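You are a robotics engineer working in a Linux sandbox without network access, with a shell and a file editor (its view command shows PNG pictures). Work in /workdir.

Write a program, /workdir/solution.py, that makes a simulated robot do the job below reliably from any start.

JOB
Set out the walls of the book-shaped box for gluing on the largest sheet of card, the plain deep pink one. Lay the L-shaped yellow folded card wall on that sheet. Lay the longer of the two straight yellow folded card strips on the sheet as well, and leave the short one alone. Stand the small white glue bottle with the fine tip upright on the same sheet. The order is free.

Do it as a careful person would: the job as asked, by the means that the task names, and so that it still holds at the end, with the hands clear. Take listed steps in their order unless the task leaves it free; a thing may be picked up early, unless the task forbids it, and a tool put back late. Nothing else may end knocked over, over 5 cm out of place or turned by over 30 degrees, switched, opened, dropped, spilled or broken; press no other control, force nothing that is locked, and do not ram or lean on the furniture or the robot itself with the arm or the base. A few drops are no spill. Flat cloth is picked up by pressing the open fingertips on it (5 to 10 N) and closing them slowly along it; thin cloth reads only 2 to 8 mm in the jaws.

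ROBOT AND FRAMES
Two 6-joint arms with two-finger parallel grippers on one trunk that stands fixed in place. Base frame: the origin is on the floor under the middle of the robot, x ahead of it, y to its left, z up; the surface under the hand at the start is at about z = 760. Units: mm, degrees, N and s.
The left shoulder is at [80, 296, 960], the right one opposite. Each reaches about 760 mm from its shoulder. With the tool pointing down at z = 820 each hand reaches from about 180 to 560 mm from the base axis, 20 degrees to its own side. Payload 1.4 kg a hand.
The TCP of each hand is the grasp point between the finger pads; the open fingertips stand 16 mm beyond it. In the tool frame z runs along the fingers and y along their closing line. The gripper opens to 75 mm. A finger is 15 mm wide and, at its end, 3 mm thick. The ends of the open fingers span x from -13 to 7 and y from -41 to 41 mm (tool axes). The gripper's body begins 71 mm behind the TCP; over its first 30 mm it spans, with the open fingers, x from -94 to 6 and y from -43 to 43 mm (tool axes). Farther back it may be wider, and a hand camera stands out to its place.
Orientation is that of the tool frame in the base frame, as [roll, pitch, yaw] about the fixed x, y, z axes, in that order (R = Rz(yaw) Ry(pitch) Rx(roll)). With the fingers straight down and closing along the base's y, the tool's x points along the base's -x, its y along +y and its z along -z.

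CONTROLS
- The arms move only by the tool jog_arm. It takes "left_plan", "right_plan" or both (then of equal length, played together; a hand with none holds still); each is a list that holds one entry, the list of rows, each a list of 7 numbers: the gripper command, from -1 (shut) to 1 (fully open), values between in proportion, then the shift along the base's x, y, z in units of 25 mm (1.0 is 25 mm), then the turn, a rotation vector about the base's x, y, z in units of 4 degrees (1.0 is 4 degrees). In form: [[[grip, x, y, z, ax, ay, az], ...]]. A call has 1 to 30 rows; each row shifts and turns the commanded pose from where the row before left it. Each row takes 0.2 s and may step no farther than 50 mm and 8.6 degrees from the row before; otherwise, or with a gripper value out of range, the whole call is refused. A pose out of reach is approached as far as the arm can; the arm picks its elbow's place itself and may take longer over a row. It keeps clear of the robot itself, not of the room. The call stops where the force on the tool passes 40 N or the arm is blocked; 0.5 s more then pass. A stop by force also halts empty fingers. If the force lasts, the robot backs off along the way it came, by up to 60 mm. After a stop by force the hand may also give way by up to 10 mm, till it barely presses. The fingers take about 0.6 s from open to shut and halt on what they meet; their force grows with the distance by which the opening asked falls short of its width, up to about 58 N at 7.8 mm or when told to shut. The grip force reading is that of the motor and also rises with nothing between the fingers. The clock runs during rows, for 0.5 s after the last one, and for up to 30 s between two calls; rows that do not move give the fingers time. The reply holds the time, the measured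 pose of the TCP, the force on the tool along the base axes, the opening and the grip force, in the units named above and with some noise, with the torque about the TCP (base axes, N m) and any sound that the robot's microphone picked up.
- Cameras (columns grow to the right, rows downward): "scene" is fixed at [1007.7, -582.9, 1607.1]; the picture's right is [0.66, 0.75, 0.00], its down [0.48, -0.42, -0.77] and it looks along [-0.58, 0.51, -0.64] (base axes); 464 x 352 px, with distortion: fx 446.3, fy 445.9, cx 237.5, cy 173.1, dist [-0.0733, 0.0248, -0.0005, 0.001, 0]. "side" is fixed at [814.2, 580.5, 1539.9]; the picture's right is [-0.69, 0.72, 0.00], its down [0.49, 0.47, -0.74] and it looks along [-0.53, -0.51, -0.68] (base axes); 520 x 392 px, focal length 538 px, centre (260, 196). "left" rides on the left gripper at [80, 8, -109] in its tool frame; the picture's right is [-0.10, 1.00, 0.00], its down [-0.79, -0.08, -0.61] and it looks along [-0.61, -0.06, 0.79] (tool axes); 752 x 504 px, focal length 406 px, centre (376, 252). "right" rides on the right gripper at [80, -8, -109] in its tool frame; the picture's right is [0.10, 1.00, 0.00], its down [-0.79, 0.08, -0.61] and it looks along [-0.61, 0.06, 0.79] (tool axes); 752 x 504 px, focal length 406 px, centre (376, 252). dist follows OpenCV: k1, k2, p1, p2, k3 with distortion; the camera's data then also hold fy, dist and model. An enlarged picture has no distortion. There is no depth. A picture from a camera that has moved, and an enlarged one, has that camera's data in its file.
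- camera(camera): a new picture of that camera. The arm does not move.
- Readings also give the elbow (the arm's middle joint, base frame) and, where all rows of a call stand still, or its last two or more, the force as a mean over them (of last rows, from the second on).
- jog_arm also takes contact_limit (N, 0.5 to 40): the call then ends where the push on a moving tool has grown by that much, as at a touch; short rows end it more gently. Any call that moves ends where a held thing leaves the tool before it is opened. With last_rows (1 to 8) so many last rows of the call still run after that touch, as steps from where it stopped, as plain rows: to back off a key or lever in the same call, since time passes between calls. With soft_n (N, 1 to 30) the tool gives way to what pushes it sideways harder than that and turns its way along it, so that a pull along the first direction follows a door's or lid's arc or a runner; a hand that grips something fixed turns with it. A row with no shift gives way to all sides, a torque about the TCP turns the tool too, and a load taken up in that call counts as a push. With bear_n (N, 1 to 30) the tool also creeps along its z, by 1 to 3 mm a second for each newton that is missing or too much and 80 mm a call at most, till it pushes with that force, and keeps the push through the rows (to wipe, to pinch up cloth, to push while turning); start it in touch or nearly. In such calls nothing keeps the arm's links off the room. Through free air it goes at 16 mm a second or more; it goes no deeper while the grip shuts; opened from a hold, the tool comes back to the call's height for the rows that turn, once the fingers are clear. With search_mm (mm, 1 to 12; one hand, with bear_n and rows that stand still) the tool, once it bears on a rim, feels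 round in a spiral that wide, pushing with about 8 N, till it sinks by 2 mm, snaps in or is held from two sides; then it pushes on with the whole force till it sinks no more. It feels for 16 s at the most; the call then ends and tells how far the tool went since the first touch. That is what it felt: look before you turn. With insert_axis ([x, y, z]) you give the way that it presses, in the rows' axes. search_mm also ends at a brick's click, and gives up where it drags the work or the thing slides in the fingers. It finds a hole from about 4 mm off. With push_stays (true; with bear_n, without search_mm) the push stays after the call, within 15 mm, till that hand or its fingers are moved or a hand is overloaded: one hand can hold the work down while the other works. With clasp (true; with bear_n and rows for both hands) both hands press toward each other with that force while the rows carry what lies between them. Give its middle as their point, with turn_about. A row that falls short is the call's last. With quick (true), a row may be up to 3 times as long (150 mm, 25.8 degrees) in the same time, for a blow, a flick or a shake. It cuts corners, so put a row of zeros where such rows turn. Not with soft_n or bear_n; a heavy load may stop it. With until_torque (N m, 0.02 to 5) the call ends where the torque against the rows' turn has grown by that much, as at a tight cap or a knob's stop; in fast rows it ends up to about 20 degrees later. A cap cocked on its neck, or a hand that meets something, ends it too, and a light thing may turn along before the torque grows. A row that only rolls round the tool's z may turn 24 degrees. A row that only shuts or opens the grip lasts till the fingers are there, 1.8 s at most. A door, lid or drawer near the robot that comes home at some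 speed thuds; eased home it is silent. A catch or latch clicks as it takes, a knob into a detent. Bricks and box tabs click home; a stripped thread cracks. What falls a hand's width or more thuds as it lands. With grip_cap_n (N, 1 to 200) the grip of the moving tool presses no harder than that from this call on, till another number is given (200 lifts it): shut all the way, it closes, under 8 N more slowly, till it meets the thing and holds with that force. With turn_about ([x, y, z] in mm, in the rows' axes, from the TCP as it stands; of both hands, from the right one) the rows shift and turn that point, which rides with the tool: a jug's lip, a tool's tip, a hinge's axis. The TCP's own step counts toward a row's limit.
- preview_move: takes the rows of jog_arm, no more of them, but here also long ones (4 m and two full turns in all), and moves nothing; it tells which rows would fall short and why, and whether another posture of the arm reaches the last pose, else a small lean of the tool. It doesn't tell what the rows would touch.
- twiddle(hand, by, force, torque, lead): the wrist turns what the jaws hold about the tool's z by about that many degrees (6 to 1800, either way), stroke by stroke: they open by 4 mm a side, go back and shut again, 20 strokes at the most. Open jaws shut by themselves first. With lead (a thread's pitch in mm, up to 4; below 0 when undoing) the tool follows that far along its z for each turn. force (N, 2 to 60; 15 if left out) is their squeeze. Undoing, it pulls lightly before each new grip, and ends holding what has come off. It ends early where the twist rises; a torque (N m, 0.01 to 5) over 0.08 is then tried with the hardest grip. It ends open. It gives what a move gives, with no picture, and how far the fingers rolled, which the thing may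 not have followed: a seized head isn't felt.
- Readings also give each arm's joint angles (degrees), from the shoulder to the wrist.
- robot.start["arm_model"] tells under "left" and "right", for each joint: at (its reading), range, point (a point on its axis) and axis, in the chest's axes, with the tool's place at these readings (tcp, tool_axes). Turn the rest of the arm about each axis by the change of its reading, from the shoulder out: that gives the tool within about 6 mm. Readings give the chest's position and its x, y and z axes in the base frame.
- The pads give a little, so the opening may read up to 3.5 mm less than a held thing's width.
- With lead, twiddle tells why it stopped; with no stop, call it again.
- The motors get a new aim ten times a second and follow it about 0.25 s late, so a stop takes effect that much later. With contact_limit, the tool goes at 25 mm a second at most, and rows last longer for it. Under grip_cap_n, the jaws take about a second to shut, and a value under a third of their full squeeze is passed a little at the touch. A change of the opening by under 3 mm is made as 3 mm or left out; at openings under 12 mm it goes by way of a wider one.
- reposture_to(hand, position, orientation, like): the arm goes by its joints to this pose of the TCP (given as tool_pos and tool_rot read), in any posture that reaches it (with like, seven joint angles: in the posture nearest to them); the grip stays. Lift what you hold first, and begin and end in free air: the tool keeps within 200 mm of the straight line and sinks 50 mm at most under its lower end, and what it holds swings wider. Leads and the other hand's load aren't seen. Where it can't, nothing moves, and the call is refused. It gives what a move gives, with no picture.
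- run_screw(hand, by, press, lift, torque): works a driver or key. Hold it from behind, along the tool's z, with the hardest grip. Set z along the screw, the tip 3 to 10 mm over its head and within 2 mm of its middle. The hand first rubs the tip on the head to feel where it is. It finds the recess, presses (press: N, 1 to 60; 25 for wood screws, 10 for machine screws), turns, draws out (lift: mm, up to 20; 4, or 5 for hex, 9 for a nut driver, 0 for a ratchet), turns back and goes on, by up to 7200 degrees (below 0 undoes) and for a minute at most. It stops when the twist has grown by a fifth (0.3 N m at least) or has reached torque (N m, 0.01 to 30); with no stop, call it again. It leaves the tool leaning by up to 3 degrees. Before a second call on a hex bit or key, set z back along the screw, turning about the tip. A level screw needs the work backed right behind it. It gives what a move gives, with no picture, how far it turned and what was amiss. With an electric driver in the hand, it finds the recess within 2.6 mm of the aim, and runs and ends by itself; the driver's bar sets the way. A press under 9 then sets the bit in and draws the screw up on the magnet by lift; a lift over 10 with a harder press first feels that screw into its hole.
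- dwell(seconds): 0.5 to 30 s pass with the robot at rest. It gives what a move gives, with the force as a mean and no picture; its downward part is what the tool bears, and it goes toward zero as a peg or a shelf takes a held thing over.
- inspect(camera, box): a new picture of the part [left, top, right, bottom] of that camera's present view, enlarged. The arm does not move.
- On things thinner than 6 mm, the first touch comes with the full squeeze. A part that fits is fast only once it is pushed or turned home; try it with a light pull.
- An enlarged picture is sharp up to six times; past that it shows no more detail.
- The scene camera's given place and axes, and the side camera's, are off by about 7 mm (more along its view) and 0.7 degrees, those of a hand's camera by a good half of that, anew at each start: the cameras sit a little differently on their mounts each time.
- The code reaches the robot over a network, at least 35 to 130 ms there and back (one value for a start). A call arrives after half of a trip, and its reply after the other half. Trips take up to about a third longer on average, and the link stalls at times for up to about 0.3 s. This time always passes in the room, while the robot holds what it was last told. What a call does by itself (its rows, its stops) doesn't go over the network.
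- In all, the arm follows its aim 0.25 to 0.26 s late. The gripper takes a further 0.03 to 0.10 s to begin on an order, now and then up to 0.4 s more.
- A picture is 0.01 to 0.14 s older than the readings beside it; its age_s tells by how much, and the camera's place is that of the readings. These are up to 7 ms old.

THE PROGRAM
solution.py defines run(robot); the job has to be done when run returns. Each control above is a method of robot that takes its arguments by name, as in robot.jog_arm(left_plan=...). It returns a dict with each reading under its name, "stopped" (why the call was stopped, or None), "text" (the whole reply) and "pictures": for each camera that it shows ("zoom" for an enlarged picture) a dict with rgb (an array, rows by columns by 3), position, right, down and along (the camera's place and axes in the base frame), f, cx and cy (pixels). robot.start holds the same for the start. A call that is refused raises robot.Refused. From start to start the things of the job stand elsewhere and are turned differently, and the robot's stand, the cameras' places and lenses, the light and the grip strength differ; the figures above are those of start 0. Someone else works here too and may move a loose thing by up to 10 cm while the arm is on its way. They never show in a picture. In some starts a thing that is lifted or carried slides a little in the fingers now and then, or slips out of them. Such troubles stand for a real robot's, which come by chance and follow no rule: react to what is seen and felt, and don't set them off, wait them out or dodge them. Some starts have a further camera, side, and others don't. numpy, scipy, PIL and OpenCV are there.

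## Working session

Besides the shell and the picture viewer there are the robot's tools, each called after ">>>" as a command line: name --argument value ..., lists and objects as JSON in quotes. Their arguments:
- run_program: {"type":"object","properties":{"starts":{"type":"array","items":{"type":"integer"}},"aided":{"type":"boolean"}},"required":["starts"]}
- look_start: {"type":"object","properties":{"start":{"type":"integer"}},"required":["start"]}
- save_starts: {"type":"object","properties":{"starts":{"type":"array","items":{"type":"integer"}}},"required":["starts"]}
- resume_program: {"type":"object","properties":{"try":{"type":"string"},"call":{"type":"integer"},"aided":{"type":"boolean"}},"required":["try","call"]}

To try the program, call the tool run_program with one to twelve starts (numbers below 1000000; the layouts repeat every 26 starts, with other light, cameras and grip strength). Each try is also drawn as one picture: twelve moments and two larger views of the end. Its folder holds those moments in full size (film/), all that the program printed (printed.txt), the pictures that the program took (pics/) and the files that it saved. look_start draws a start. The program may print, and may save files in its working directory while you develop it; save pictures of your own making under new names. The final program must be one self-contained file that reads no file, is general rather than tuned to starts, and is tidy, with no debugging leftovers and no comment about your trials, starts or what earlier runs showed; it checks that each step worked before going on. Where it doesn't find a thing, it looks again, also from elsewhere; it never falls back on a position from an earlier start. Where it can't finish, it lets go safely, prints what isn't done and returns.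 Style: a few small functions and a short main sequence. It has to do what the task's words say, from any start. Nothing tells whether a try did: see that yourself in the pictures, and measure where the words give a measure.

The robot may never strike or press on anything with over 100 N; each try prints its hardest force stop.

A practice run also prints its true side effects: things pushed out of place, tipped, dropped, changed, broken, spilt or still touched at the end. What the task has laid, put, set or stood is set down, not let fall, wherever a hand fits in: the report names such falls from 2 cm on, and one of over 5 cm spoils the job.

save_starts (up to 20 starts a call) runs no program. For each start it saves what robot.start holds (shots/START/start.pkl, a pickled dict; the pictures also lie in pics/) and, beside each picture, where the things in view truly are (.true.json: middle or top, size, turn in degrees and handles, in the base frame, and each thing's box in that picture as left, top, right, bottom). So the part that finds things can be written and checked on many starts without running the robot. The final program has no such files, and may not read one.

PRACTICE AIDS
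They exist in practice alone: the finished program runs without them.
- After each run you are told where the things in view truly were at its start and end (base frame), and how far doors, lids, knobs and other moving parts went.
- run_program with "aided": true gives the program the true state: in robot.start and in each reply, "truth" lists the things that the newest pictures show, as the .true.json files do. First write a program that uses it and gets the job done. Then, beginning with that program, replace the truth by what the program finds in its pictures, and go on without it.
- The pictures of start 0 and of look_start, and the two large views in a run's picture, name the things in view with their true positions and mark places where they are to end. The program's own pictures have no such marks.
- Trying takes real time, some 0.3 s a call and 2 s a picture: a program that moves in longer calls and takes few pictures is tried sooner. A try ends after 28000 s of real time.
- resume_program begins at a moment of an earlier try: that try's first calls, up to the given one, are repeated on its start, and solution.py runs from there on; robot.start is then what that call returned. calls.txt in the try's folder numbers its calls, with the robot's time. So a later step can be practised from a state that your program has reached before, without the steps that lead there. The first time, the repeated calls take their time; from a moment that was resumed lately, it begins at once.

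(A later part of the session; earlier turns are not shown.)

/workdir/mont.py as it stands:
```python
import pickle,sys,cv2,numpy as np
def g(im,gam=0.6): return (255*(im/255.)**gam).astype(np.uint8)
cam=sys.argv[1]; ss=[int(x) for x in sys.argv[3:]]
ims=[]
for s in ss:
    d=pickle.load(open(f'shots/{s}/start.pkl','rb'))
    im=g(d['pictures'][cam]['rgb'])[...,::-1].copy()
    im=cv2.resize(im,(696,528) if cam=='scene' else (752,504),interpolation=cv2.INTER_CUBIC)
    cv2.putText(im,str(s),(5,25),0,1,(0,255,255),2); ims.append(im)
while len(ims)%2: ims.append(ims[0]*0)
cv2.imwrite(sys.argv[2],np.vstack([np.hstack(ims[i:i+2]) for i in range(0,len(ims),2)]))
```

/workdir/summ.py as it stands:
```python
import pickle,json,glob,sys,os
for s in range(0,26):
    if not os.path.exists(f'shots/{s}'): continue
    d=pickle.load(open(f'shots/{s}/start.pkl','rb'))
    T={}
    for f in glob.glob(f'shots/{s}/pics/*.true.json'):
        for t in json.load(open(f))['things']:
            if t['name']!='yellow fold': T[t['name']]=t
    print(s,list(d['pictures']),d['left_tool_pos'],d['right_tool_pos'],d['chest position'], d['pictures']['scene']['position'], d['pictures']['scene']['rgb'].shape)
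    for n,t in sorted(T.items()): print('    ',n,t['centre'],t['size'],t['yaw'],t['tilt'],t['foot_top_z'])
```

View /workdir/v/a.png

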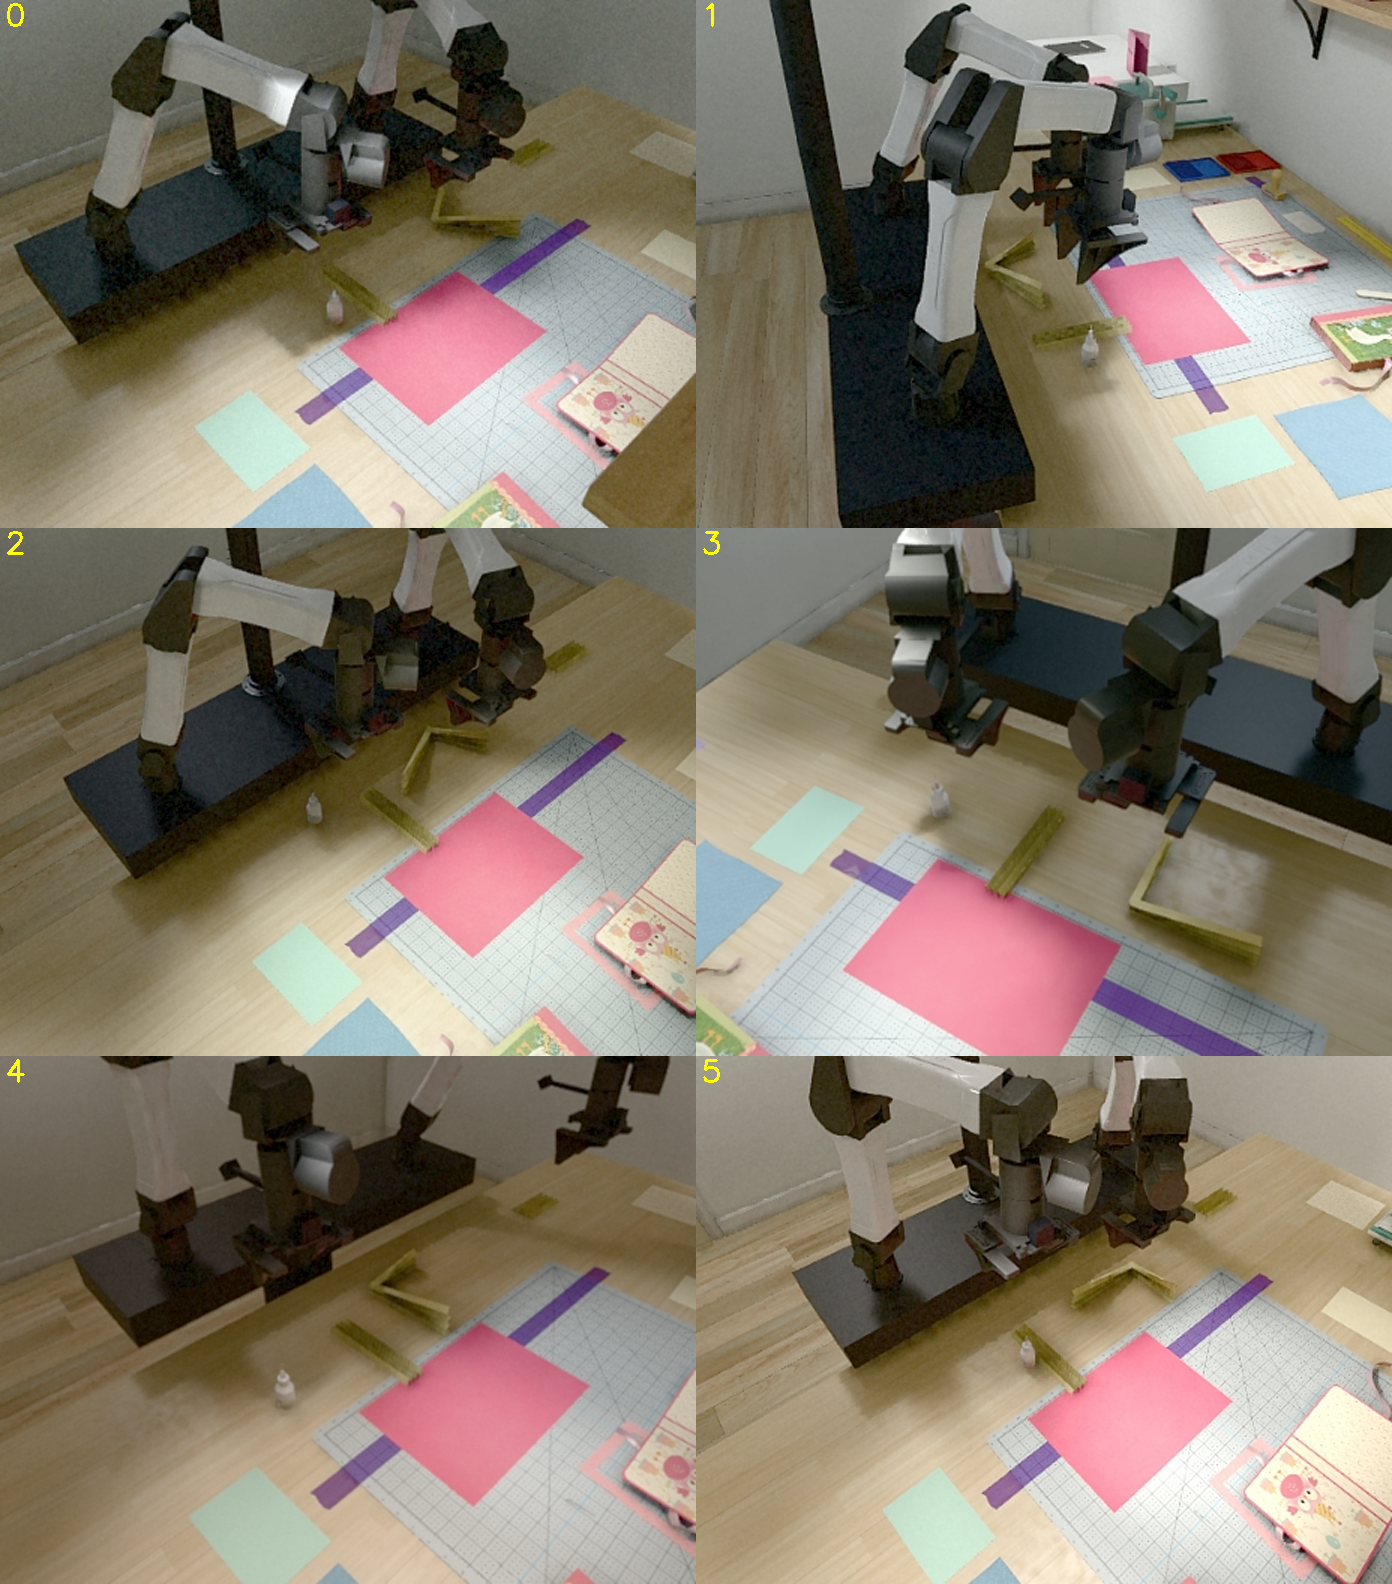

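>>> save_starts --starts '[20,21,22,23,24,25,26,27,28,29,30,31,32,33,34,35,36,37,38,39]'

```text
shots/20: start.pkl, pics/000_scene.true.json, pics/000_right.true.json, pics/000_left.true.json, pics/000_side.true.json
shots/21: start.pkl, pics/000_scene.true.json, pics/000_right.true.json, pics/000_left.true.json, pics/000_side.true.json
shots/22: start.pkl, pics/000_scene.true.json, pics/000_right.true.json, pics/000_left.true.json, pics/000_side.true.json
shots/23: start.pkl, pics/000_scene.true.json, pics/000_right.true.json, pics/000_left.true.json, pics/000_side.true.json
shots/24: start.pkl, pics/000_scene.true.json, pics/000_right.true.json, pics/000_left.true.json, pics/000_side.true.json
shots/25: start.pkl, pics/000_scene.true.json, pics/000_right.true.json, pics/000_left.true.json, pics/000_side.true.json
shots/26: start.pkl, pics/000_scene.true.json, pics/000_right.true.json, pics/000_left.true.json, pics/000_side.true.json
shots/27: start.pkl, pics/000_scene.true.json, pics/000_right.true.json, pics/000_left.true.json, pics/000_side.true.json
shots/28: start.pkl, pics/000_scene.true.json, pics/000_right.true.json, pics/000_left.true.json, pics/000_side.true.json
shots/29: start.pkl, pics/000_scene.true.json, pics/000_right.true.json, pics/000_left.true.json, pics/000_side.true.json
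shots/30: start.pkl, pics/000_scene.true.json, pics/000_right.true.json, pics/000_left.true.json, pics/000_side.true.json
shots/31: start.pkl, pics/000_scene.true.json, pics/000_right.true.json, pics/000_left.true.json, pics/000_side.true.json
shots/32: start.pkl, pics/000_scene.true.json, pics/000_right.true.json, pics/000_left.true.json, pics/000_side.true.json
shots/33: start.pkl, pics/000_scene.true.json, pics/000_right.true.json, pics/000_left.true.json, pics/000_side.true.json
shots/34: start.pkl, pics/000_scene.true.json, pics/000_right.true.json, pics/000_left.true.json, pics/000_side.true.json
shots/35: start.pkl, pics/000_scene.true.json, pics/000_right.true.json, pics/000_left.true.json, pics/000_side.true.json
shots/36: start.pkl, pics/000_scene.true.json, pics/000_right.true.json, pics/000_left.true.json, pics/000_side.true.json
shots/37: start.pkl, pics/000_scene.true.json, pics/000_right.true.json, pics/000_left.true.json, pics/000_side.true.json
shots/38: start.pkl, pics/000_scene.true.json, pics/000_right.true.json, pics/000_left.true.json, pics/000_side.true.json
shots/39: start.pkl, pics/000_scene.true.json, pics/000_right.true.json, pics/000_left.true.json, pics/000_side.true.json
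```

View /workdir/v/b.png

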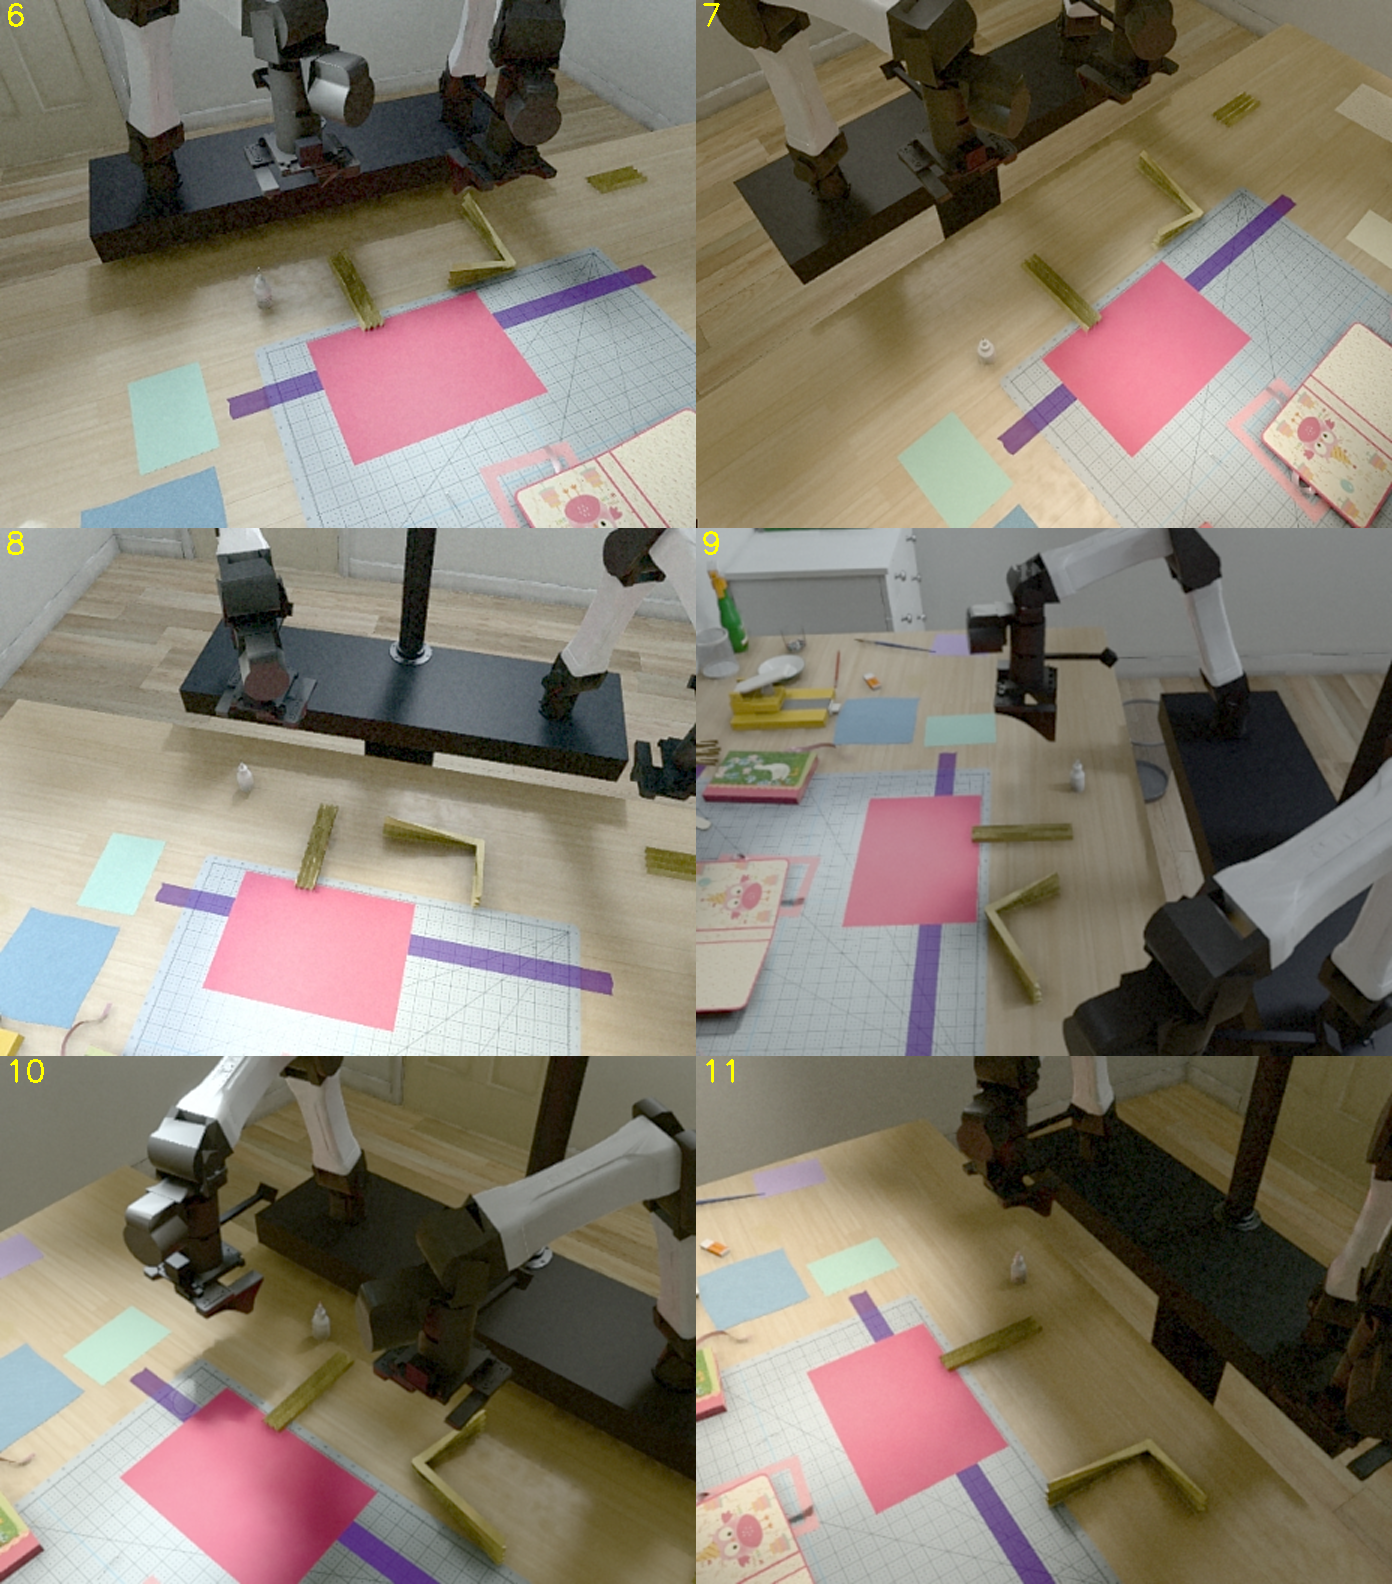

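```bash
cd /workdir; sed -i 's/range(0,26)/range(20,40)/' summ.py; python3 summ.py; python3 mont.py right v/a.png 1 3 5 12 15 16;  python3 mont.py left v/b.png 1 2 3 5 6 13
```

```text
20 ['scene', 'right', 'left', 'side'] [264.4, 463.4, 963.9] [369.2, -134.5, 936.1] [0.1, -0.1, 960.1] [1081.8  595.6 1342.9] (352, 464, 3)
     fine-tip glue bottle [441.0, -267.0, 801.0] [27.0, 27.0, 82.0] -142.0 0 [760.0, 842.0]
     folded card corner [454.0, 239.0, 769.0] [130.0, 181.0, 18.0] 22.0 0 [760.0, 778.0]
     long folded card strip [506.0, -37.0, 768.0] [165.0, 12.0, 6.0] 0.0 92 [761.0, 775.0]
     sheet of card [680.0, 0.0, 762.0] [210.0, 297.0, 0.0] 0.0 0 [762.0, 762.0]
21 ['scene', 'right', 'left', 'side'] [313.1, 111.9, 971.6] [383.2, -175.9, 935.9] [-0.1, 0.0, 959.9] [ 995.1   86.9 1421.7] (352, 464, 3)
     fine-tip glue bottle [258.0, -146.0, 801.0] [27.0, 27.0, 82.0] 146.0 0 [760.0, 842.0]
     folded card corner [339.0, 109.0, 769.0] [130.0, 181.0, 18.0] -1.0 0 [760.0, 778.0]
     long folded card strip [356.0, -87.0, 768.0] [165.0, 12.0, 6.0] 0.0 92 [761.0, 775.0]
     sheet of card [530.0, -50.0, 762.0] [210.0, 297.0, 0.0] 0.0 0 [762.0, 762.0]
22 ['scene', 'right', 'left', 'side'] [368.0, 140.3, 936.8] [308.6, -125.2, 1008.3] [0.2, 0.0, 960.2] [1033.8  499.3 1811.3] (352, 464, 3)
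     fine-tip glue bottle [357.0, -253.0, 801.0] [27.0, 27.0, 82.0] 155.0 0 [760.0, 842.0]
     folded card corner [373.0, 239.0, 770.0] [130.0, 181.0, 18.0] -89.0 1 [760.0, 780.0]
     long folded card strip [406.0, -37.0, 768.0] [165.0, 12.0, 6.0] 0.0 92 [761.0, 775.0]
     sheet of card [580.0, 0.0, 762.0] [210.0, 297.0, 0.0] 0.0 0 [762.0, 762.0]
23 ['scene', 'right', 'left', 'side'] [273.9, 17.8, 936.9] [329.5, -315.3, 967.8] [0.1, 0.1, 960.0] [ 882.4 -144.  1562.8] (352, 464, 3)
     fine-tip glue bottle [290.0, -205.0, 801.0] [27.0, 27.0, 82.0] 175.0 0 [760.0, 842.0]
     folded card corner [345.0, 77.0, 770.0] [130.0, 181.0, 18.0] 178.0 1 [760.0, 780.0]
     long folded card strip [356.0, -176.0, 772.0] [165.0, 12.0, 6.0] 0.0 31 [765.0, 779.0]
     sheet of card [530.0, -150.0, 762.0] [210.0, 297.0, 0.0] 0.0 0 [762.0, 762.0]
24 ['scene', 'right', 'left', 'side'] [305.0, 137.6, 977.2] [297.9, -149.0, 1014.9] [0.0, -0.1, 960.1] [ 945.   257.1 1422.6] (352, 464, 3)
     fine-tip glue bottle [273.0, -125.0, 801.0] [27.0, 27.0, 82.0] -129.0 0 [760.0, 842.0]
     folded card corner [317.0, 127.0, 769.0] [130.0, 181.0, 18.0] -90.0 1 [759.0, 779.0]
     long folded card strip [356.0, -87.0, 768.0] [165.0, 12.0, 6.0] 0.0 92 [761.0, 775.0]
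     sheet of card [530.0, -50.0, 762.0] [210.0, 297.0, 0.0] 0.0 0 [762.0, 762.0]
25 ['scene', 'right', 'left', 'side'] [273.3, 17.9, 937.1] [316.5, -312.2, 980.4] [-0.1, -0.2, 960.1] [ 911.   267.1 1383.9] (352, 464, 3)
     fine-tip glue bottle [229.0, -312.0, 801.0] [27.0, 27.0, 82.0] -48.0 0 [760.0, 842.0]
     folded card corner [293.0, -38.0, 769.0] [130.0, 181.0, 18.0] 3.0 0 [760.0, 778.0]
     long folded card strip [356.0, -187.0, 768.0] [165.0, 12.0, 6.0] 0.0 92 [761.0, 775.0]
     sheet of card [530.0, -150.0, 762.0] [210.0, 297.0, 0.0] 0.0 0 [762.0, 762.0]
26 ['scene', 'right', 'left', 'side'] [331.7, 213.1, 967.8] [269.2, -50.4, 998.8] [-0.1, -0.1, 960.0] [ 180.8  871.2 1424.5] (352, 464, 3)
     fine-tip glue bottle [369.0, -58.0, 801.0] [27.0, 27.0, 82.0] -161.0 0 [760.0, 842.0]
     folded card corner [330.0, 368.0, 770.0] [130.0, 181.0, 18.0] 125.0 1 [760.0, 780.0]
     long folded card strip [356.0, 13.0, 768.0] [165.0, 12.0, 6.0] 0.0 92 [761.0, 775.0]
     sheet of card [530.0, 50.0, 762.0] [210.0, 297.0, 0.0] 0.0 0 [762.0, 762.0]
27 ['scene', 'right', 'left', 'side'] [325.4, 69.2, 937.3] [353.2, -177.9, 936.6] [-0.0, -0.1, 960.0] [1005.6  809.6 1503. ] (352, 464, 3)
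     fine-tip glue bottle [338.0, -161.0, 801.0] [27.0, 27.0, 82.0] -10.0 0 [760.0, 842.0]
     folded card corner [322.0, 117.0, 769.0] [130.0, 181.0, 18.0] 25.0 0 [760.0, 778.0]
     long folded card strip [356.0, -87.0, 768.0] [165.0, 12.0, 6.0] 0.0 92 [761.0, 775.0]
     sheet of card [530.0, -50.0, 762.0] [210.0, 297.0, 0.0] 0.0 0 [762.0, 762.0]
28 ['scene', 'right', 'left', 'side'] [393.1, 267.4, 935.5] [258.1, -85.3, 1000.1] [0.0, 0.1, 960.0] [ 668.1 -494.5 1422.2] (352, 464, 3)
     fine-tip glue bottle [241.0, -103.0, 801.0] [27.0, 27.0, 82.0] -25.0 0 [760.0, 842.0]
     folded card corner [314.0, 174.0, 769.0] [130.0, 181.0, 18.0] 28.0 0 [760.0, 778.0]
     long folded card strip [356.0, 13.0, 768.0] [165.0, 12.0, 6.0] 0.0 92 [761.0, 775.0]
     sheet of card [530.0, 50.0, 762.0] [210.0, 297.0, 0.0] 0.0 0 [762.0, 762.0]
29 ['scene', 'right', 'left', 'side'] [317.2, 99.8, 968.1] [342.2, -197.4, 975.8] [0.1, 0.0, 960.0] [ 612.2 -644.3 1303.2] (352, 464, 3)
     fine-tip glue bottle [399.0, -197.0, 801.0] [27.0, 27.0, 82.0] 92.0 0 [760.0, 842.0]
     folded card corner [356.0, 219.0, 769.0] [130.0, 181.0, 18.0] -179.0 0 [760.0, 778.0]
     long folded card strip [406.0, -37.0, 768.0] [165.0, 12.0, 6.0] 0.0 92 [761.0, 775.0]
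     sheet of card [580.0, 0.0, 762.0] [210.0, 297.0, 0.0] 0.0 0 [762.0, 762.0]
30 ['scene', 'right', 'left', 'side'] [377.8, 442.7, 936.3] [322.9, -225.3, 935.6] [0.2, 0.0, 959.9] [ 834.1  558.9 1513.8] (352, 464, 3)
     fine-tip glue bottle [389.0, -313.0, 801.0] [27.0, 27.0, 82.0] -101.0 0 [760.0, 842.0]
     folded card corner [359.0, 37.0, 769.0] [130.0, 181.0, 18.0] 93.0 0 [760.0, 778.0]
     long folded card strip [406.0, -137.0, 768.0] [165.0, 12.0, 6.0] 0.0 92 [761.0, 775.0]
     sheet of card [580.0, -100.0, 762.0] [210.0, 297.0, 0.0] 0.0 0 [762.0, 762.0]
     short folded card strip [300.0, 500.0, 765.0] [101.0, 8.0, 11.0] -90.0 0 [760.0, 771.0]
31 ['scene', 'right', 'left', 'side'] [320.7, 97.6, 936.4] [350.6, -277.1, 988.2] [0.2, -0.1, 960.1] [ 908.7 -126.3 1516.5] (352, 464, 3)
     fine-tip glue bottle [333.0, -173.0, 801.0] [27.0, 27.0, 82.0] -80.0 0 [760.0, 842.0]
     folded card corner [343.0, 73.0, 769.0] [130.0, 181.0, 18.0] 0.0 0 [760.0, 778.0]
     long folded card strip [356.0, -137.0, 768.0] [165.0, 12.0, 6.0] 0.0 92 [761.0, 775.0]
     sheet of card [530.0, -100.0, 762.0] [210.0, 297.0, 0.0] 0.0 0 [762.0, 762.0]
32 ['scene', 'right', 'left', 'side'] [361.9, 156.8, 936.7] [366.5, -144.0, 936.3] [0.1, -0.1, 959.9] [ 945.9  267.9 1401.9] (352, 464, 3)
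     fine-tip glue bottle [322.0, -188.0, 801.0] [27.0, 27.0, 82.0] 51.0 0 [760.0, 842.0]
     folded card corner [317.0, 177.0, 769.0] [130.0, 181.0, 18.0] -90.0 1 [759.0, 779.0]
     long folded card strip [356.0, -37.0, 768.0] [165.0, 12.0, 6.0] 0.0 92 [761.0, 775.0]
     sheet of card [530.0, 0.0, 762.0] [210.0, 297.0, 0.0] 0.0 0 [762.0, 762.0]
33 ['scene', 'right', 'left', 'side'] [274.5, 445.7, 1010.7] [308.0, -125.9, 991.0] [-0.0, -0.2, 960.0] [1115.7 -257.7 1385.9] (352, 464, 3)
     fine-tip glue bottle [465.0, -263.0, 801.0] [27.0, 27.0, 82.0] 176.0 0 [760.0, 842.0]
     folded card corner [415.0, 178.0, 769.0] [130.0, 181.0, 18.0] -93.0 0 [760.0, 778.0]
     long folded card strip [456.0, -87.0, 768.0] [165.0, 12.0, 6.0] 0.0 92 [761.0, 775.0]
     sheet of card [630.0, -50.0, 762.0] [210.0, 297.0, 0.0] 0.0 0 [762.0, 762.0]
34 ['scene', 'right', 'left', 'side'] [279.4, 436.2, 988.2] [381.3, -233.9, 935.9] [-0.0, -0.0, 960.1] [ 237.2  575.7 1647.2] (352, 464, 3)
     fine-tip glue bottle [297.0, -258.0, 801.0] [27.0, 27.0, 82.0] -69.0 0 [760.0, 842.0]
     folded card corner [401.0, 111.0, 770.0] [130.0, 181.0, 18.0] 3.0 1 [760.0, 780.0]
     long folded card strip [406.0, -87.0, 768.0] [165.0, 12.0, 6.0] 0.0 92 [761.0, 775.0]
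     sheet of card [580.0, -50.0, 762.0] [210.0, 297.0, 0.0] 0.0 0 [762.0, 762.0]
35 ['scene', 'right', 'left', 'side'] [370.8, 468.0, 933.9] [315.4, -235.5, 971.5] [0.0, 0.2, 960.0] [ 962.5 -501.  1391.4] (352, 464, 3)
     fine-tip glue bottle [344.0, -260.0, 801.0] [27.0, 27.0, 82.0] -11.0 0 [760.0, 842.0]
     folded card corner [418.0, 86.0, 769.0] [130.0, 181.0, 18.0] -155.0 1 [758.0, 780.0]
     long folded card strip [456.0, -137.0, 768.0] [165.0, 12.0, 6.0] 0.0 92 [761.0, 775.0]
     sheet of card [630.0, -100.0, 762.0] [210.0, 297.0, 0.0] 0.0 0 [762.0, 762.0]
     short folded card strip [350.0, 500.0, 765.0] [101.0, 8.0, 11.0] -90.0 0 [760.0, 771.0]
36 ['scene', 'right', 'left', 'side'] [268.3, 54.9, 970.5] [337.6, -200.8, 936.0] [-0.3, -0.1, 960.1] [ 934.3  454.4 1361.9] (352, 464, 3)
     fine-tip glue bottle [246.0, -207.0, 801.0] [27.0, 27.0, 82.0] -146.0 0 [760.0, 842.0]
     folded card corner [327.0, 163.0, 770.0] [130.0, 181.0, 18.0] 164.0 1 [760.0, 780.0]
     long folded card strip [356.0, -137.0, 768.0] [165.0, 12.0, 6.0] 0.0 92 [761.0, 775.0]
     sheet of card [530.0, -100.0, 762.0] [210.0, 297.0, 0.0] 0.0 0 [762.0, 762.0]
37 ['scene', 'right', 'left', 'side'] [317.2, 536.5, 937.4] [260.2, -86.4, 996.7] [0.1, -0.1, 960.0] [ 838.9  569.8 1647.4] (352, 464, 3)
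     fine-tip glue bottle [329.0, -154.0, 801.0] [27.0, 27.0, 82.0] 126.0 0 [760.0, 842.0]
     folded card corner [440.0, 318.0, 770.0] [130.0, 181.0, 18.0] 89.0 1 [760.0, 780.0]
     long folded card strip [456.0, -37.0, 768.0] [165.0, 12.0, 6.0] 0.0 92 [761.0, 775.0]
     sheet of card [630.0, 0.0, 762.0] [210.0, 297.0, 0.0] 0.0 0 [762.0, 762.0]
     short folded card strip [350.0, 600.0, 765.0] [101.0, 8.0, 11.0] -90.0 0 [760.0, 771.0]
38 ['scene', 'right', 'left', 'side'] [356.1, 172.4, 936.3] [303.9, -137.7, 1010.1] [-0.0, 0.0, 959.9] [ 660.2 -530.4 1452.8] (352, 464, 3)
     fine-tip glue bottle [366.0, -111.0, 801.0] [27.0, 27.0, 82.0] -156.0 0 [760.0, 842.0]
     folded card corner [357.0, 72.0, 769.0] [130.0, 181.0, 18.0] -86.0 0 [760.0, 778.0]
     long folded card strip [406.0, -37.0, 768.0] [165.0, 12.0, 6.0] 0.0 92 [761.0, 775.0]
     sheet of card [580.0, 0.0, 762.0] [210.0, 297.0, 0.0] 0.0 0 [762.0, 762.0]
39 ['scene', 'right', 'left', 'side'] [317.3, 110.6, 981.6] [337.4, -203.8, 936.0] [-0.0, -0.1, 959.9] [ 920.1  -44.3 1506. ] (352, 464, 3)
     fine-tip glue bottle [355.0, -132.0, 801.0] [27.0, 27.0, 82.0] 74.0 0 [760.0, 842.0]
     folded card corner [317.0, 127.0, 769.0] [130.0, 181.0, 18.0] -90.0 1 [759.0, 779.0]
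     long folded card strip [356.0, -87.0, 768.0] [165.0, 12.0, 6.0] 0.0 92 [761.0, 775.0]
     sheet of card [530.0, -50.0, 762.0] [210.0, 297.0, 0.0] 0.0 0 [762.0, 762.0]
```

View /workdir/v/a.png

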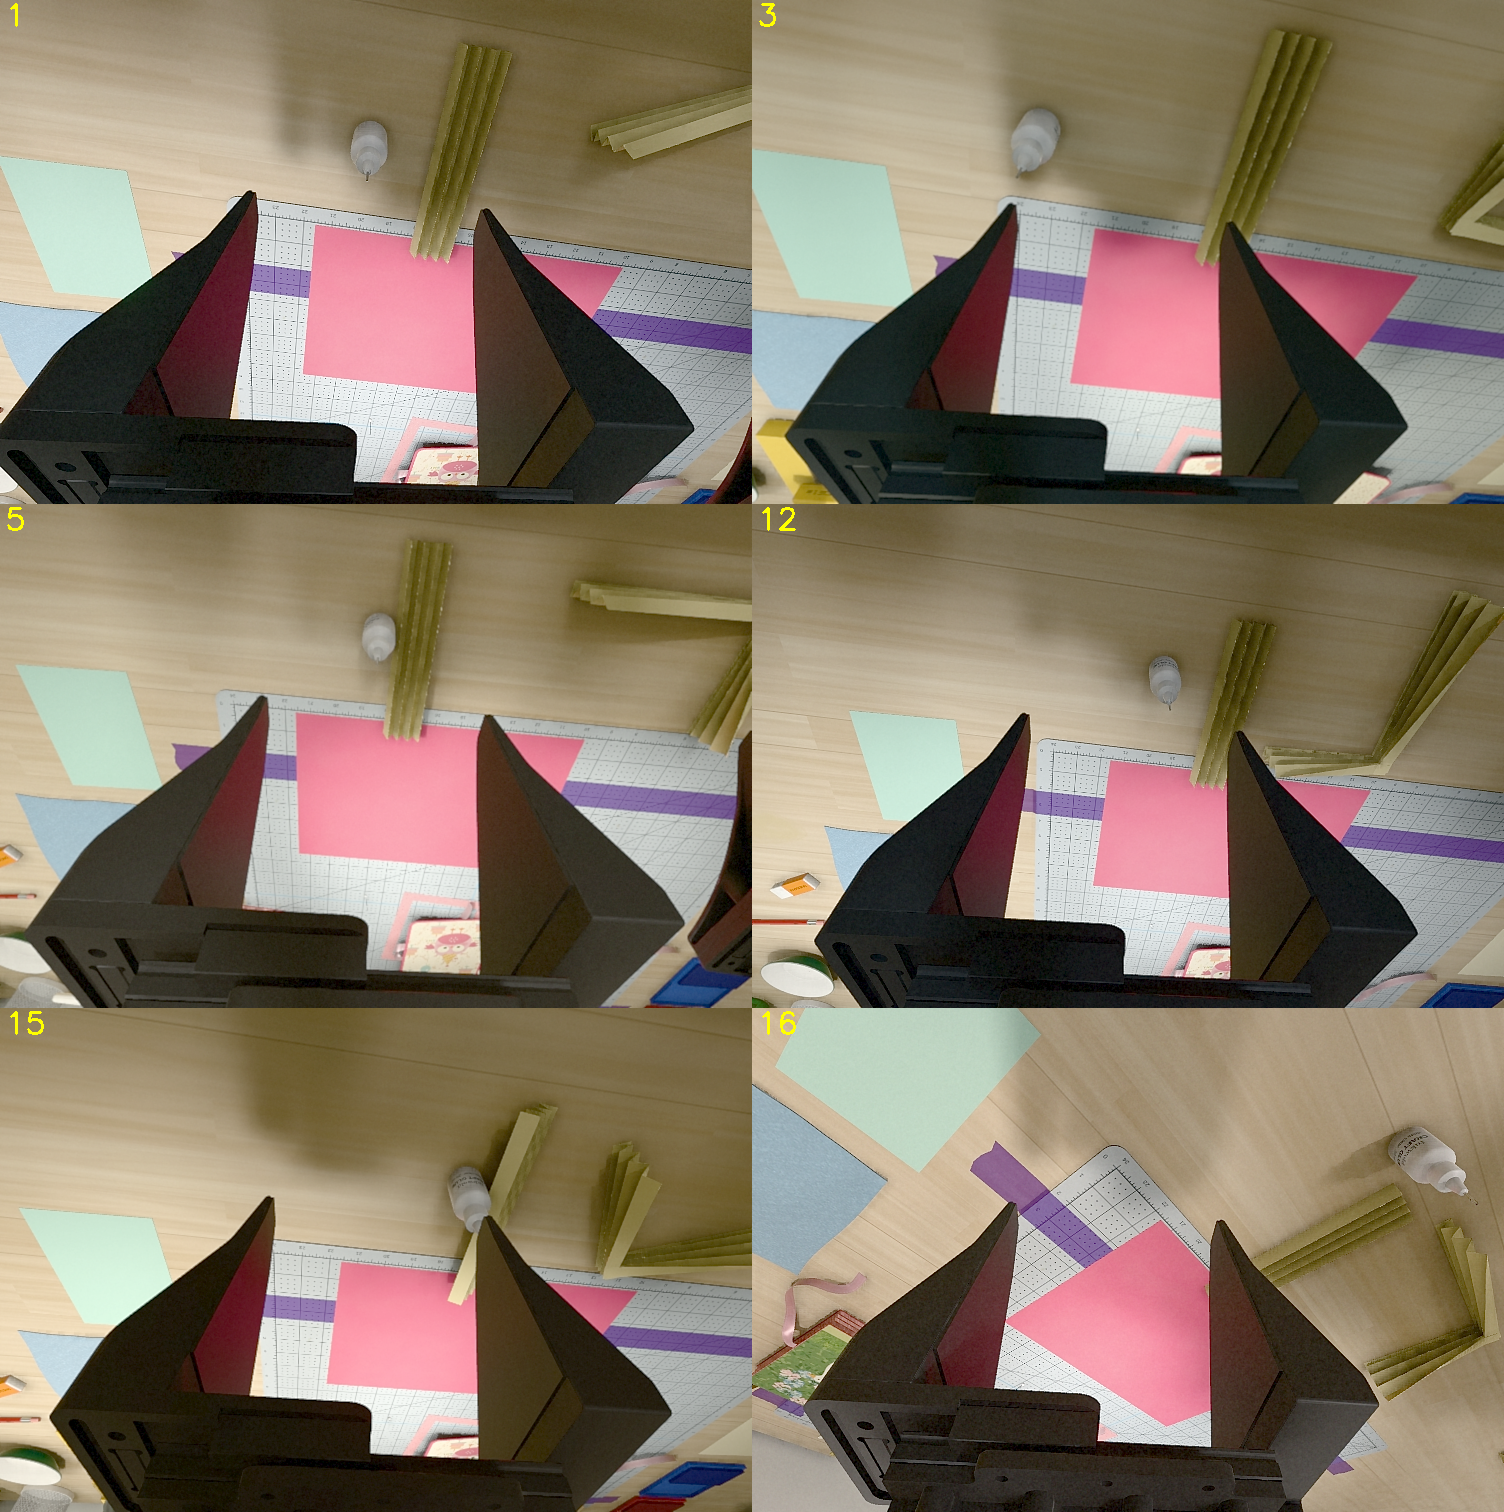

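View /workdir/v/b.png

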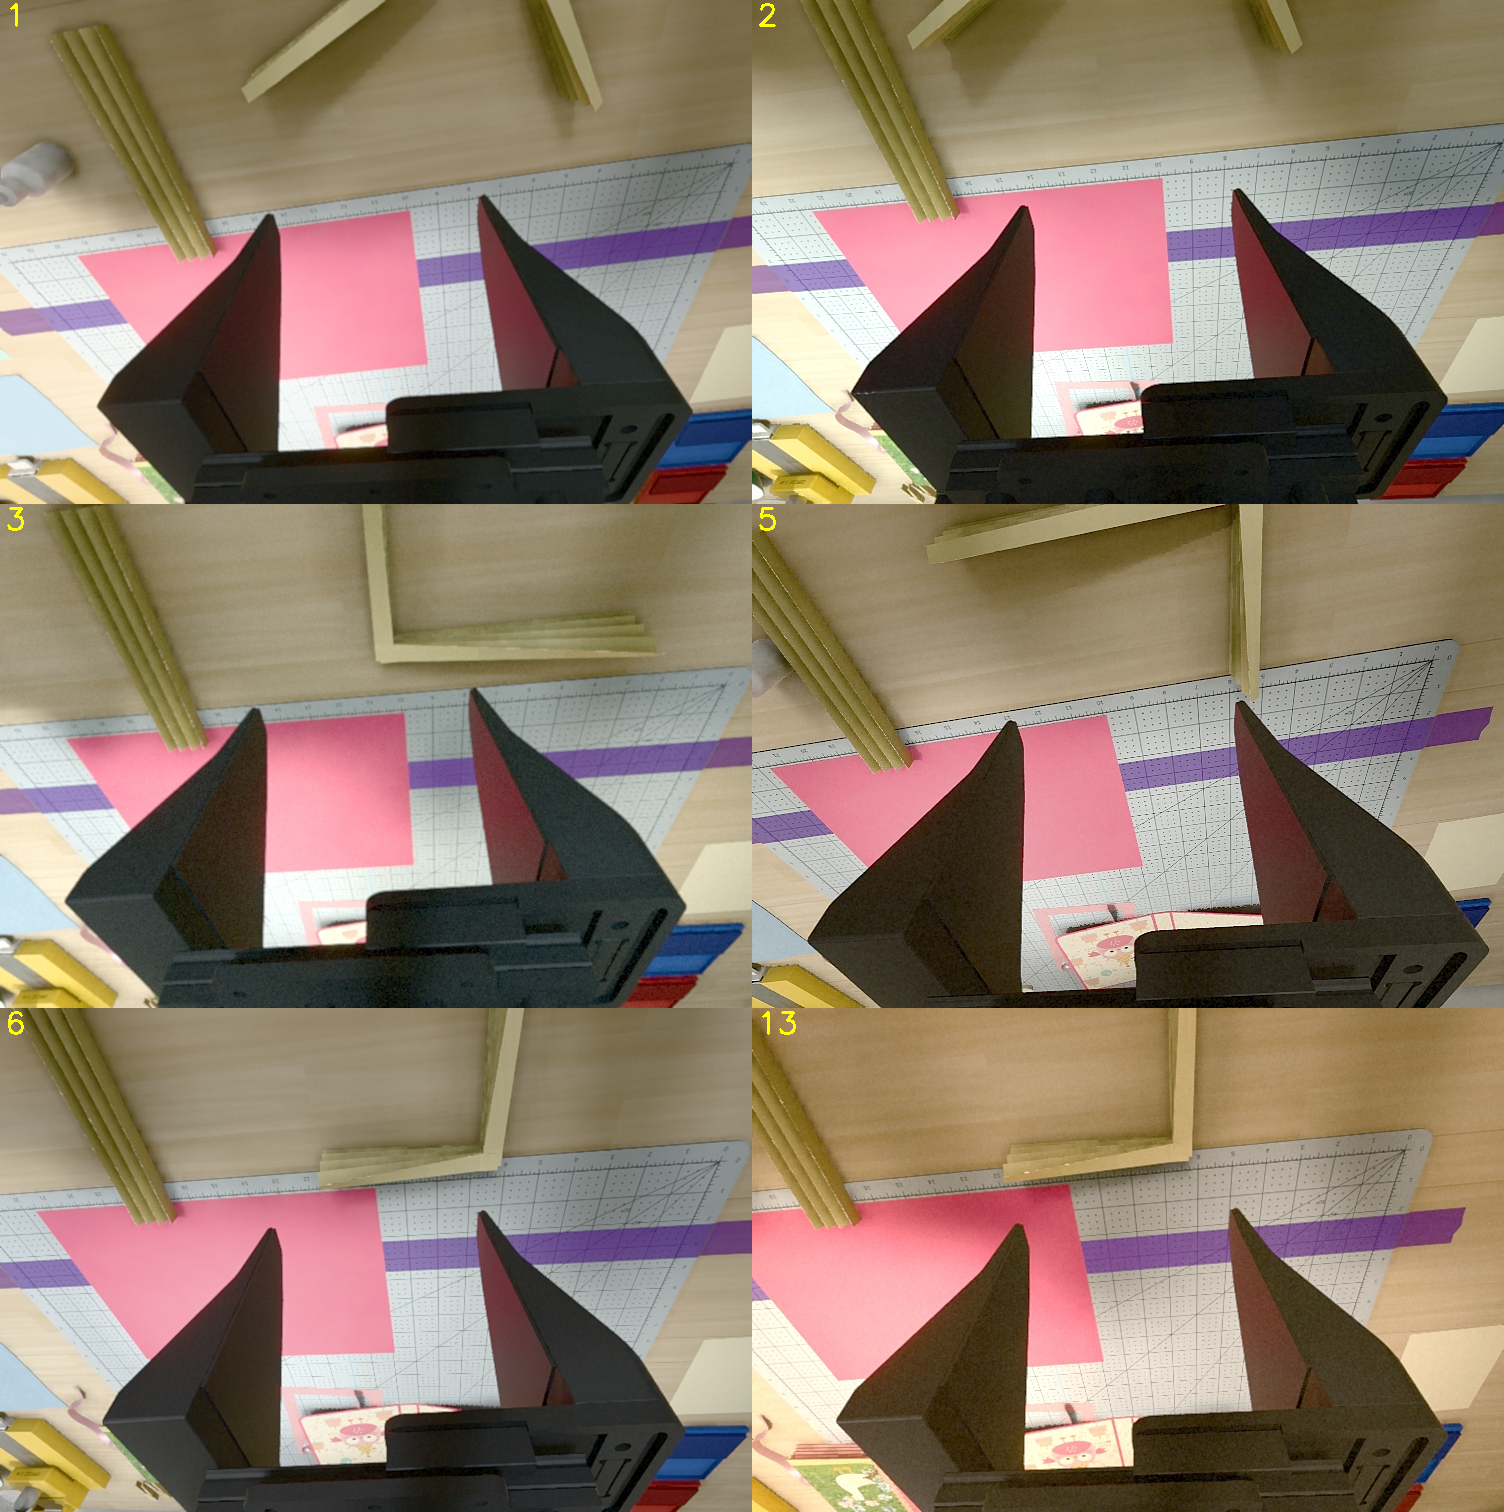

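```bash
cd /workdir; cat > solution.py <<'E'
import numpy as np, cv2, os
def run(robot):
    s=robot.start
    print(os.getcwd(), list(s.keys()))
    T={t['name']:t for t in s['truth']} if isinstance(s['truth'],list) else s['truth']
    print(type(s['truth']), str(s['truth'])[:600])
    for box in ([280,115,360,175],[200,170,280,230]):
        r=robot.inspect(camera='scene',box=box)
        print(r['text'], {k:(v if k!='rgb' else v.shape) for k,v in r['pictures']['zoom'].items()})
    r=robot.inspect(camera='side',box=[300,280,440,390])
    r=robot.inspect(camera='right',box=[370,100,520,260])
    for rows in ([[1,0,0,1,0,0,0]]*2, [[1,0,0,0,0,0,0]]*2, [[1,0,0,0,0,0,0]]*2, [[1,1,0,0,0,0,0]]*4,[[1,0,0,0,0,0,0]]*2,[[1,0,0,0,0,-1,0]]*5,[[1,0,0,-1,0,0,0]]*2, [[1,0.08,0,0,0,0,0]],[[1,0.08,0,0,0,0,0]],[[1,0.08,0,0,0,0,0]]):
        r=robot.jog_arm(right_plan=[rows])
        print(rows[0],len(rows),r['time'],r['right_tool_pos'],r['right_tool_rot'],r['right_contact_force'],r['stopped'],list(r['pictures']))
    print(r['text'])
    r=robot.preview_move(right_plan=[[[1,12,0,0,0,0,0]]])
    print(r)
E
```

```text
(no output)
```

>>> run_program --starts '[0]' --aided true

```text
start 0: the program ran to its end; ended at 10 s after 15 calls; force stops 0; side effects: none; picture: runs/003_start0/film.png
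truly, at the start (base frame, mm): folded card corner middle [330.0, 368.0, 770.0], turned 125.0 degrees; sheet of card middle [530.0, 50.0, 762.0], turned 0.0 degrees; long folded card strip middle [356.0, 13.0, 768.0], turned 0.0 degrees; fine-tip glue bottle middle [369.0, -58.0, 801.0], turned -161.0 degrees; yellow fold middle [324.0, 292.0, 783.0], turned to 0.0 degrees (shut -4.0, open 15.0); yellow fold middle [368.0, 322.0, 795.0], turned to 0.0 degrees (shut -9.0, open 23.0); yellow fold middle [324.0, 293.0, 776.0], turned to 0.0 degrees (shut -6.0, open 11.0); yellow fold middle [369.0, 323.0, 783.0], turned to 0.0 degrees (shut -6.0, open 14.0); yellow fold middle [324.0, 293.0, 769.0], turned to 0.0 degrees (shut -4.0, open 8.0); yellow fold middle [279.0, 294.0, 782.0], turned to 0.0 degrees (shut -5.0, open 16.0); yellow fold middle [279.0, 295.0, 779.0], turned to 0.0 degrees (shut -6.0, open 14.0); yellow fold middle [350.0, -7.0, 767.0], turned to -0.0 degrees (shut -41.0, open 135.0); yellow fold middle [413.0, 352.0, 807.0], turned to 0.0 degrees (shut -9.0, open 23.0); yellow fold middle [324.0, 293.0, 762.0], turned to 0.0 degrees (shut -4.0, open 5.0); yellow fold middle [370.0, 324.0, 773.0], turned to 0.0 degrees (shut -5.0, open 11.0); yellow fold middle [357.0, -2.0, 768.0], turned to -0.0 degrees (shut -43.0, open 133.0)
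truly, at the end (base frame, mm): folded card corner middle [330.0, 368.0, 770.0], turned 125.0 degrees; sheet of card middle [530.0, 50.0, 762.0], turned 0.0 degrees; long folded card strip middle [356.0, 13.0, 768.0], turned 0.0 degrees; fine-tip glue bottle middle [369.0, -58.0, 801.0], turned -161.0 degrees; yellow fold middle [324.0, 292.0, 783.0], turned to 0.0 degrees (shut -4.0, open 15.0); yellow fold middle [368.0, 322.0, 795.0], turned to 0.0 degrees (shut -9.0, open 23.0); yellow fold middle [324.0, 293.0, 776.0], turned to 0.0 degrees (shut -6.0, open 11.0); yellow fold middle [369.0, 323.0, 783.0], turned to 0.0 degrees (shut -6.0, open 14.0); yellow fold middle [324.0, 293.0, 769.0], turned to 0.0 degrees (shut -4.0, open 8.0); yellow fold middle [279.0, 294.0, 782.0], turned to 0.0 degrees (shut -5.0, open 16.0); yellow fold middle [350.0, -7.0, 767.0], turned to -0.0 degrees (shut -41.0, open 135.0); yellow fold middle [279.0, 295.0, 779.0], turned to 0.0 degrees (shut -6.0, open 14.0); yellow fold middle [357.0, -2.0, 768.0], turned to -0.0 degrees (shut -43.0, open 133.0); yellow fold middle [324.0, 293.0, 762.0], turned to 0.0 degrees (shut -4.0, open 5.0); yellow fold middle [413.0, 352.0, 807.0], turned to 0.0 degrees (shut -9.0, open 23.0); yellow fold middle [356.0, 3.0, 768.0], turned to -0.0 degrees (shut -45.0, open 131.0)
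truly, parts that move: yellow fold turns from -4 (shut) to 15 (open) degrees: 0 at the start, 0 to 0 on the way, 0 at the end; yellow fold turns from -9 (shut) to 23 (open) degrees: 0 at the start, 0 to 0 on the way, 0 at the end; yellow fold turns from -6 (shut) to 11 (open) degrees: 0 at the start, 0 to 0 on the way, 0 at the end; yellow fold turns from -6 (shut) to 14 (open) degrees: 0 at the start, 0 to 0 on the way, 0 at the end; yellow fold turns from -4 (shut) to 8 (open) degrees: 0 at the start, 0 to 0 on the way, 0 at the end; yellow fold turns from -5 (shut) to 16 (open) degrees: 0 at the start, 0 to 0 on the way, 0 at the end; yellow fold turns from -6 (shut) to 14 (open) degrees: 0 at the start, 0 to 0 on the way, 0 at the end; yellow fold turns from -41 (shut) to 135 (open) degrees: -0 at the start, -0 to -0 on the way, -0 at the end
0, 297.0, 0.0], 'yaw': 0.0, 'tilt': 0, 'foot_top_z': [762.0, 762.0]}, {'name': 'long folded card strip', 'centre': [356.0, 13.0, 768.0], 'size': [165.0, 12.0, 6.0], 'yaw': 0.0, 'tilt': 92, 'foot_top_z': [761.0, 775.0]}, {'name': 'fine-tip glue bottle', 'centre': [369.0, -58.0, 801.0], 'size': [27.0, 27.0, 82.0], 'yaw': -161.0, 'tilt': 0, 'foot_top_z': [760.0, 842.0]}, {'name': 'yellow fold', 'centre': [324.0, 292.0, 783.0], 'moves': 'turns', 'axis': [-0.94, 0.33, -0.02], 'pivot': [302.0, 277.0, 777.0], 'now': 0.0, 'shut_open': [-4.0, 15.0]}, {'name': 'yellow fold', 'centre': [368.0, 322.0, 795.0], 'moves': 'turns', 'axis': [-0.81, -0.54, -0.22], 'pivot': [346.0, 307.0, 789.0], 'now': 0.0, 'shut_open': [-9.0, 23.0]}, {'name': 'yellow fold', 'centre': [324.0, 293.0, 776.0], 'moves': 'turns', 'axis': [-0.95, 0.3, 0.01], 'pivot': [302.0, 277.0, 773.0], 'now': 0.0, 'shut_open': [-6.0, 11.0]}, {'name': 'yellow fold', 'centre': [369.0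, 323.0, 783.0], 'moves': 'turns', 'axis': [-0.82, -0.56, -0.13], 'pivot': [347.0, 308.0, 780.0], 'now': 0.0, 'shut_open': [-6.0, 14.0]}, {'name': 'yellow fold', 'centre': [324.0, 293.0, 769.0], 'moves': 'turns', 'axis': [-1.0, 0.08, 0.03], 'pivot': [302.0, 277.0, 767.0], 'now': 0.0, 'shut_open': [-4.0, 8.0]}, {'name': 'yellow fold', 'centre': [279.0, 294.0, 782.0], 'moves': 'turns', 'axis': [-1.0, -0.08, 0.04], 'pivot': [289.0, 279.0, 777.0], 'now': 0.0, 'shut_open': [-5.0, 16.0]}, {'name': 'yellow fold', 'centre': [350.0, -7.0, 767.0], 'moves': 'turns', 'axis': [-1.0, 0.0, -0.02], 'pivot': [261.0, -5.0, 772.0], 'now': -0.0, 'shut_open': [-41.0, 135.0]}, {'name': 'yellow fold', 'centre': [279.0, 295.0, 779.0], 'moves': 'turns', 'axis': [-0.5, -0.86, -0.04], 'pivot': [289.0, 279.0, 776.0], 'now': 0.0, 'shut_open': [-6.0, 14.0]}, {'name': 'yellow fold', 'centre': [357.0, -2.0, 768.0], 'moves': 'turns', 'axis': [1.0, 0.0, 0.02], 'pivot': [261.0, 0.0, 760.0], 'now': -0.0, 'shut_open': [-43.0, 133.0]}, {'name': 'yellow fold', 'centre': [324.0, 293.0, 762.0], 'moves': 'turns', 'axis': [-0.92, -0.38, 0.06], 'pivot': [302.0, 278.0, 762.0], 'now': 0.0, 'shut_open': [-4.0, 5.0]}, {'name': 'yellow fold', 'centre': [413.0, 352.0, 807.0], 'moves': 'turns', 'axis': [-0.81, -0.54, -0.22], 'pivot': [391.0, 337.0, 801.0], 'now': 0.0, 'shut_open': [-9.0, 23.0]}, {'name': 'yellow fold', 'centre': [356.0, 3.0, 768.0], 'moves': 'turns', 'axis': [-1.0, 0.0, -0.02], 'pivot': [261.0, 5.0, 772.0], 'now': -0.0, 'shut_open': [-45.0, 131.0]}], 'pictures': {}}
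```

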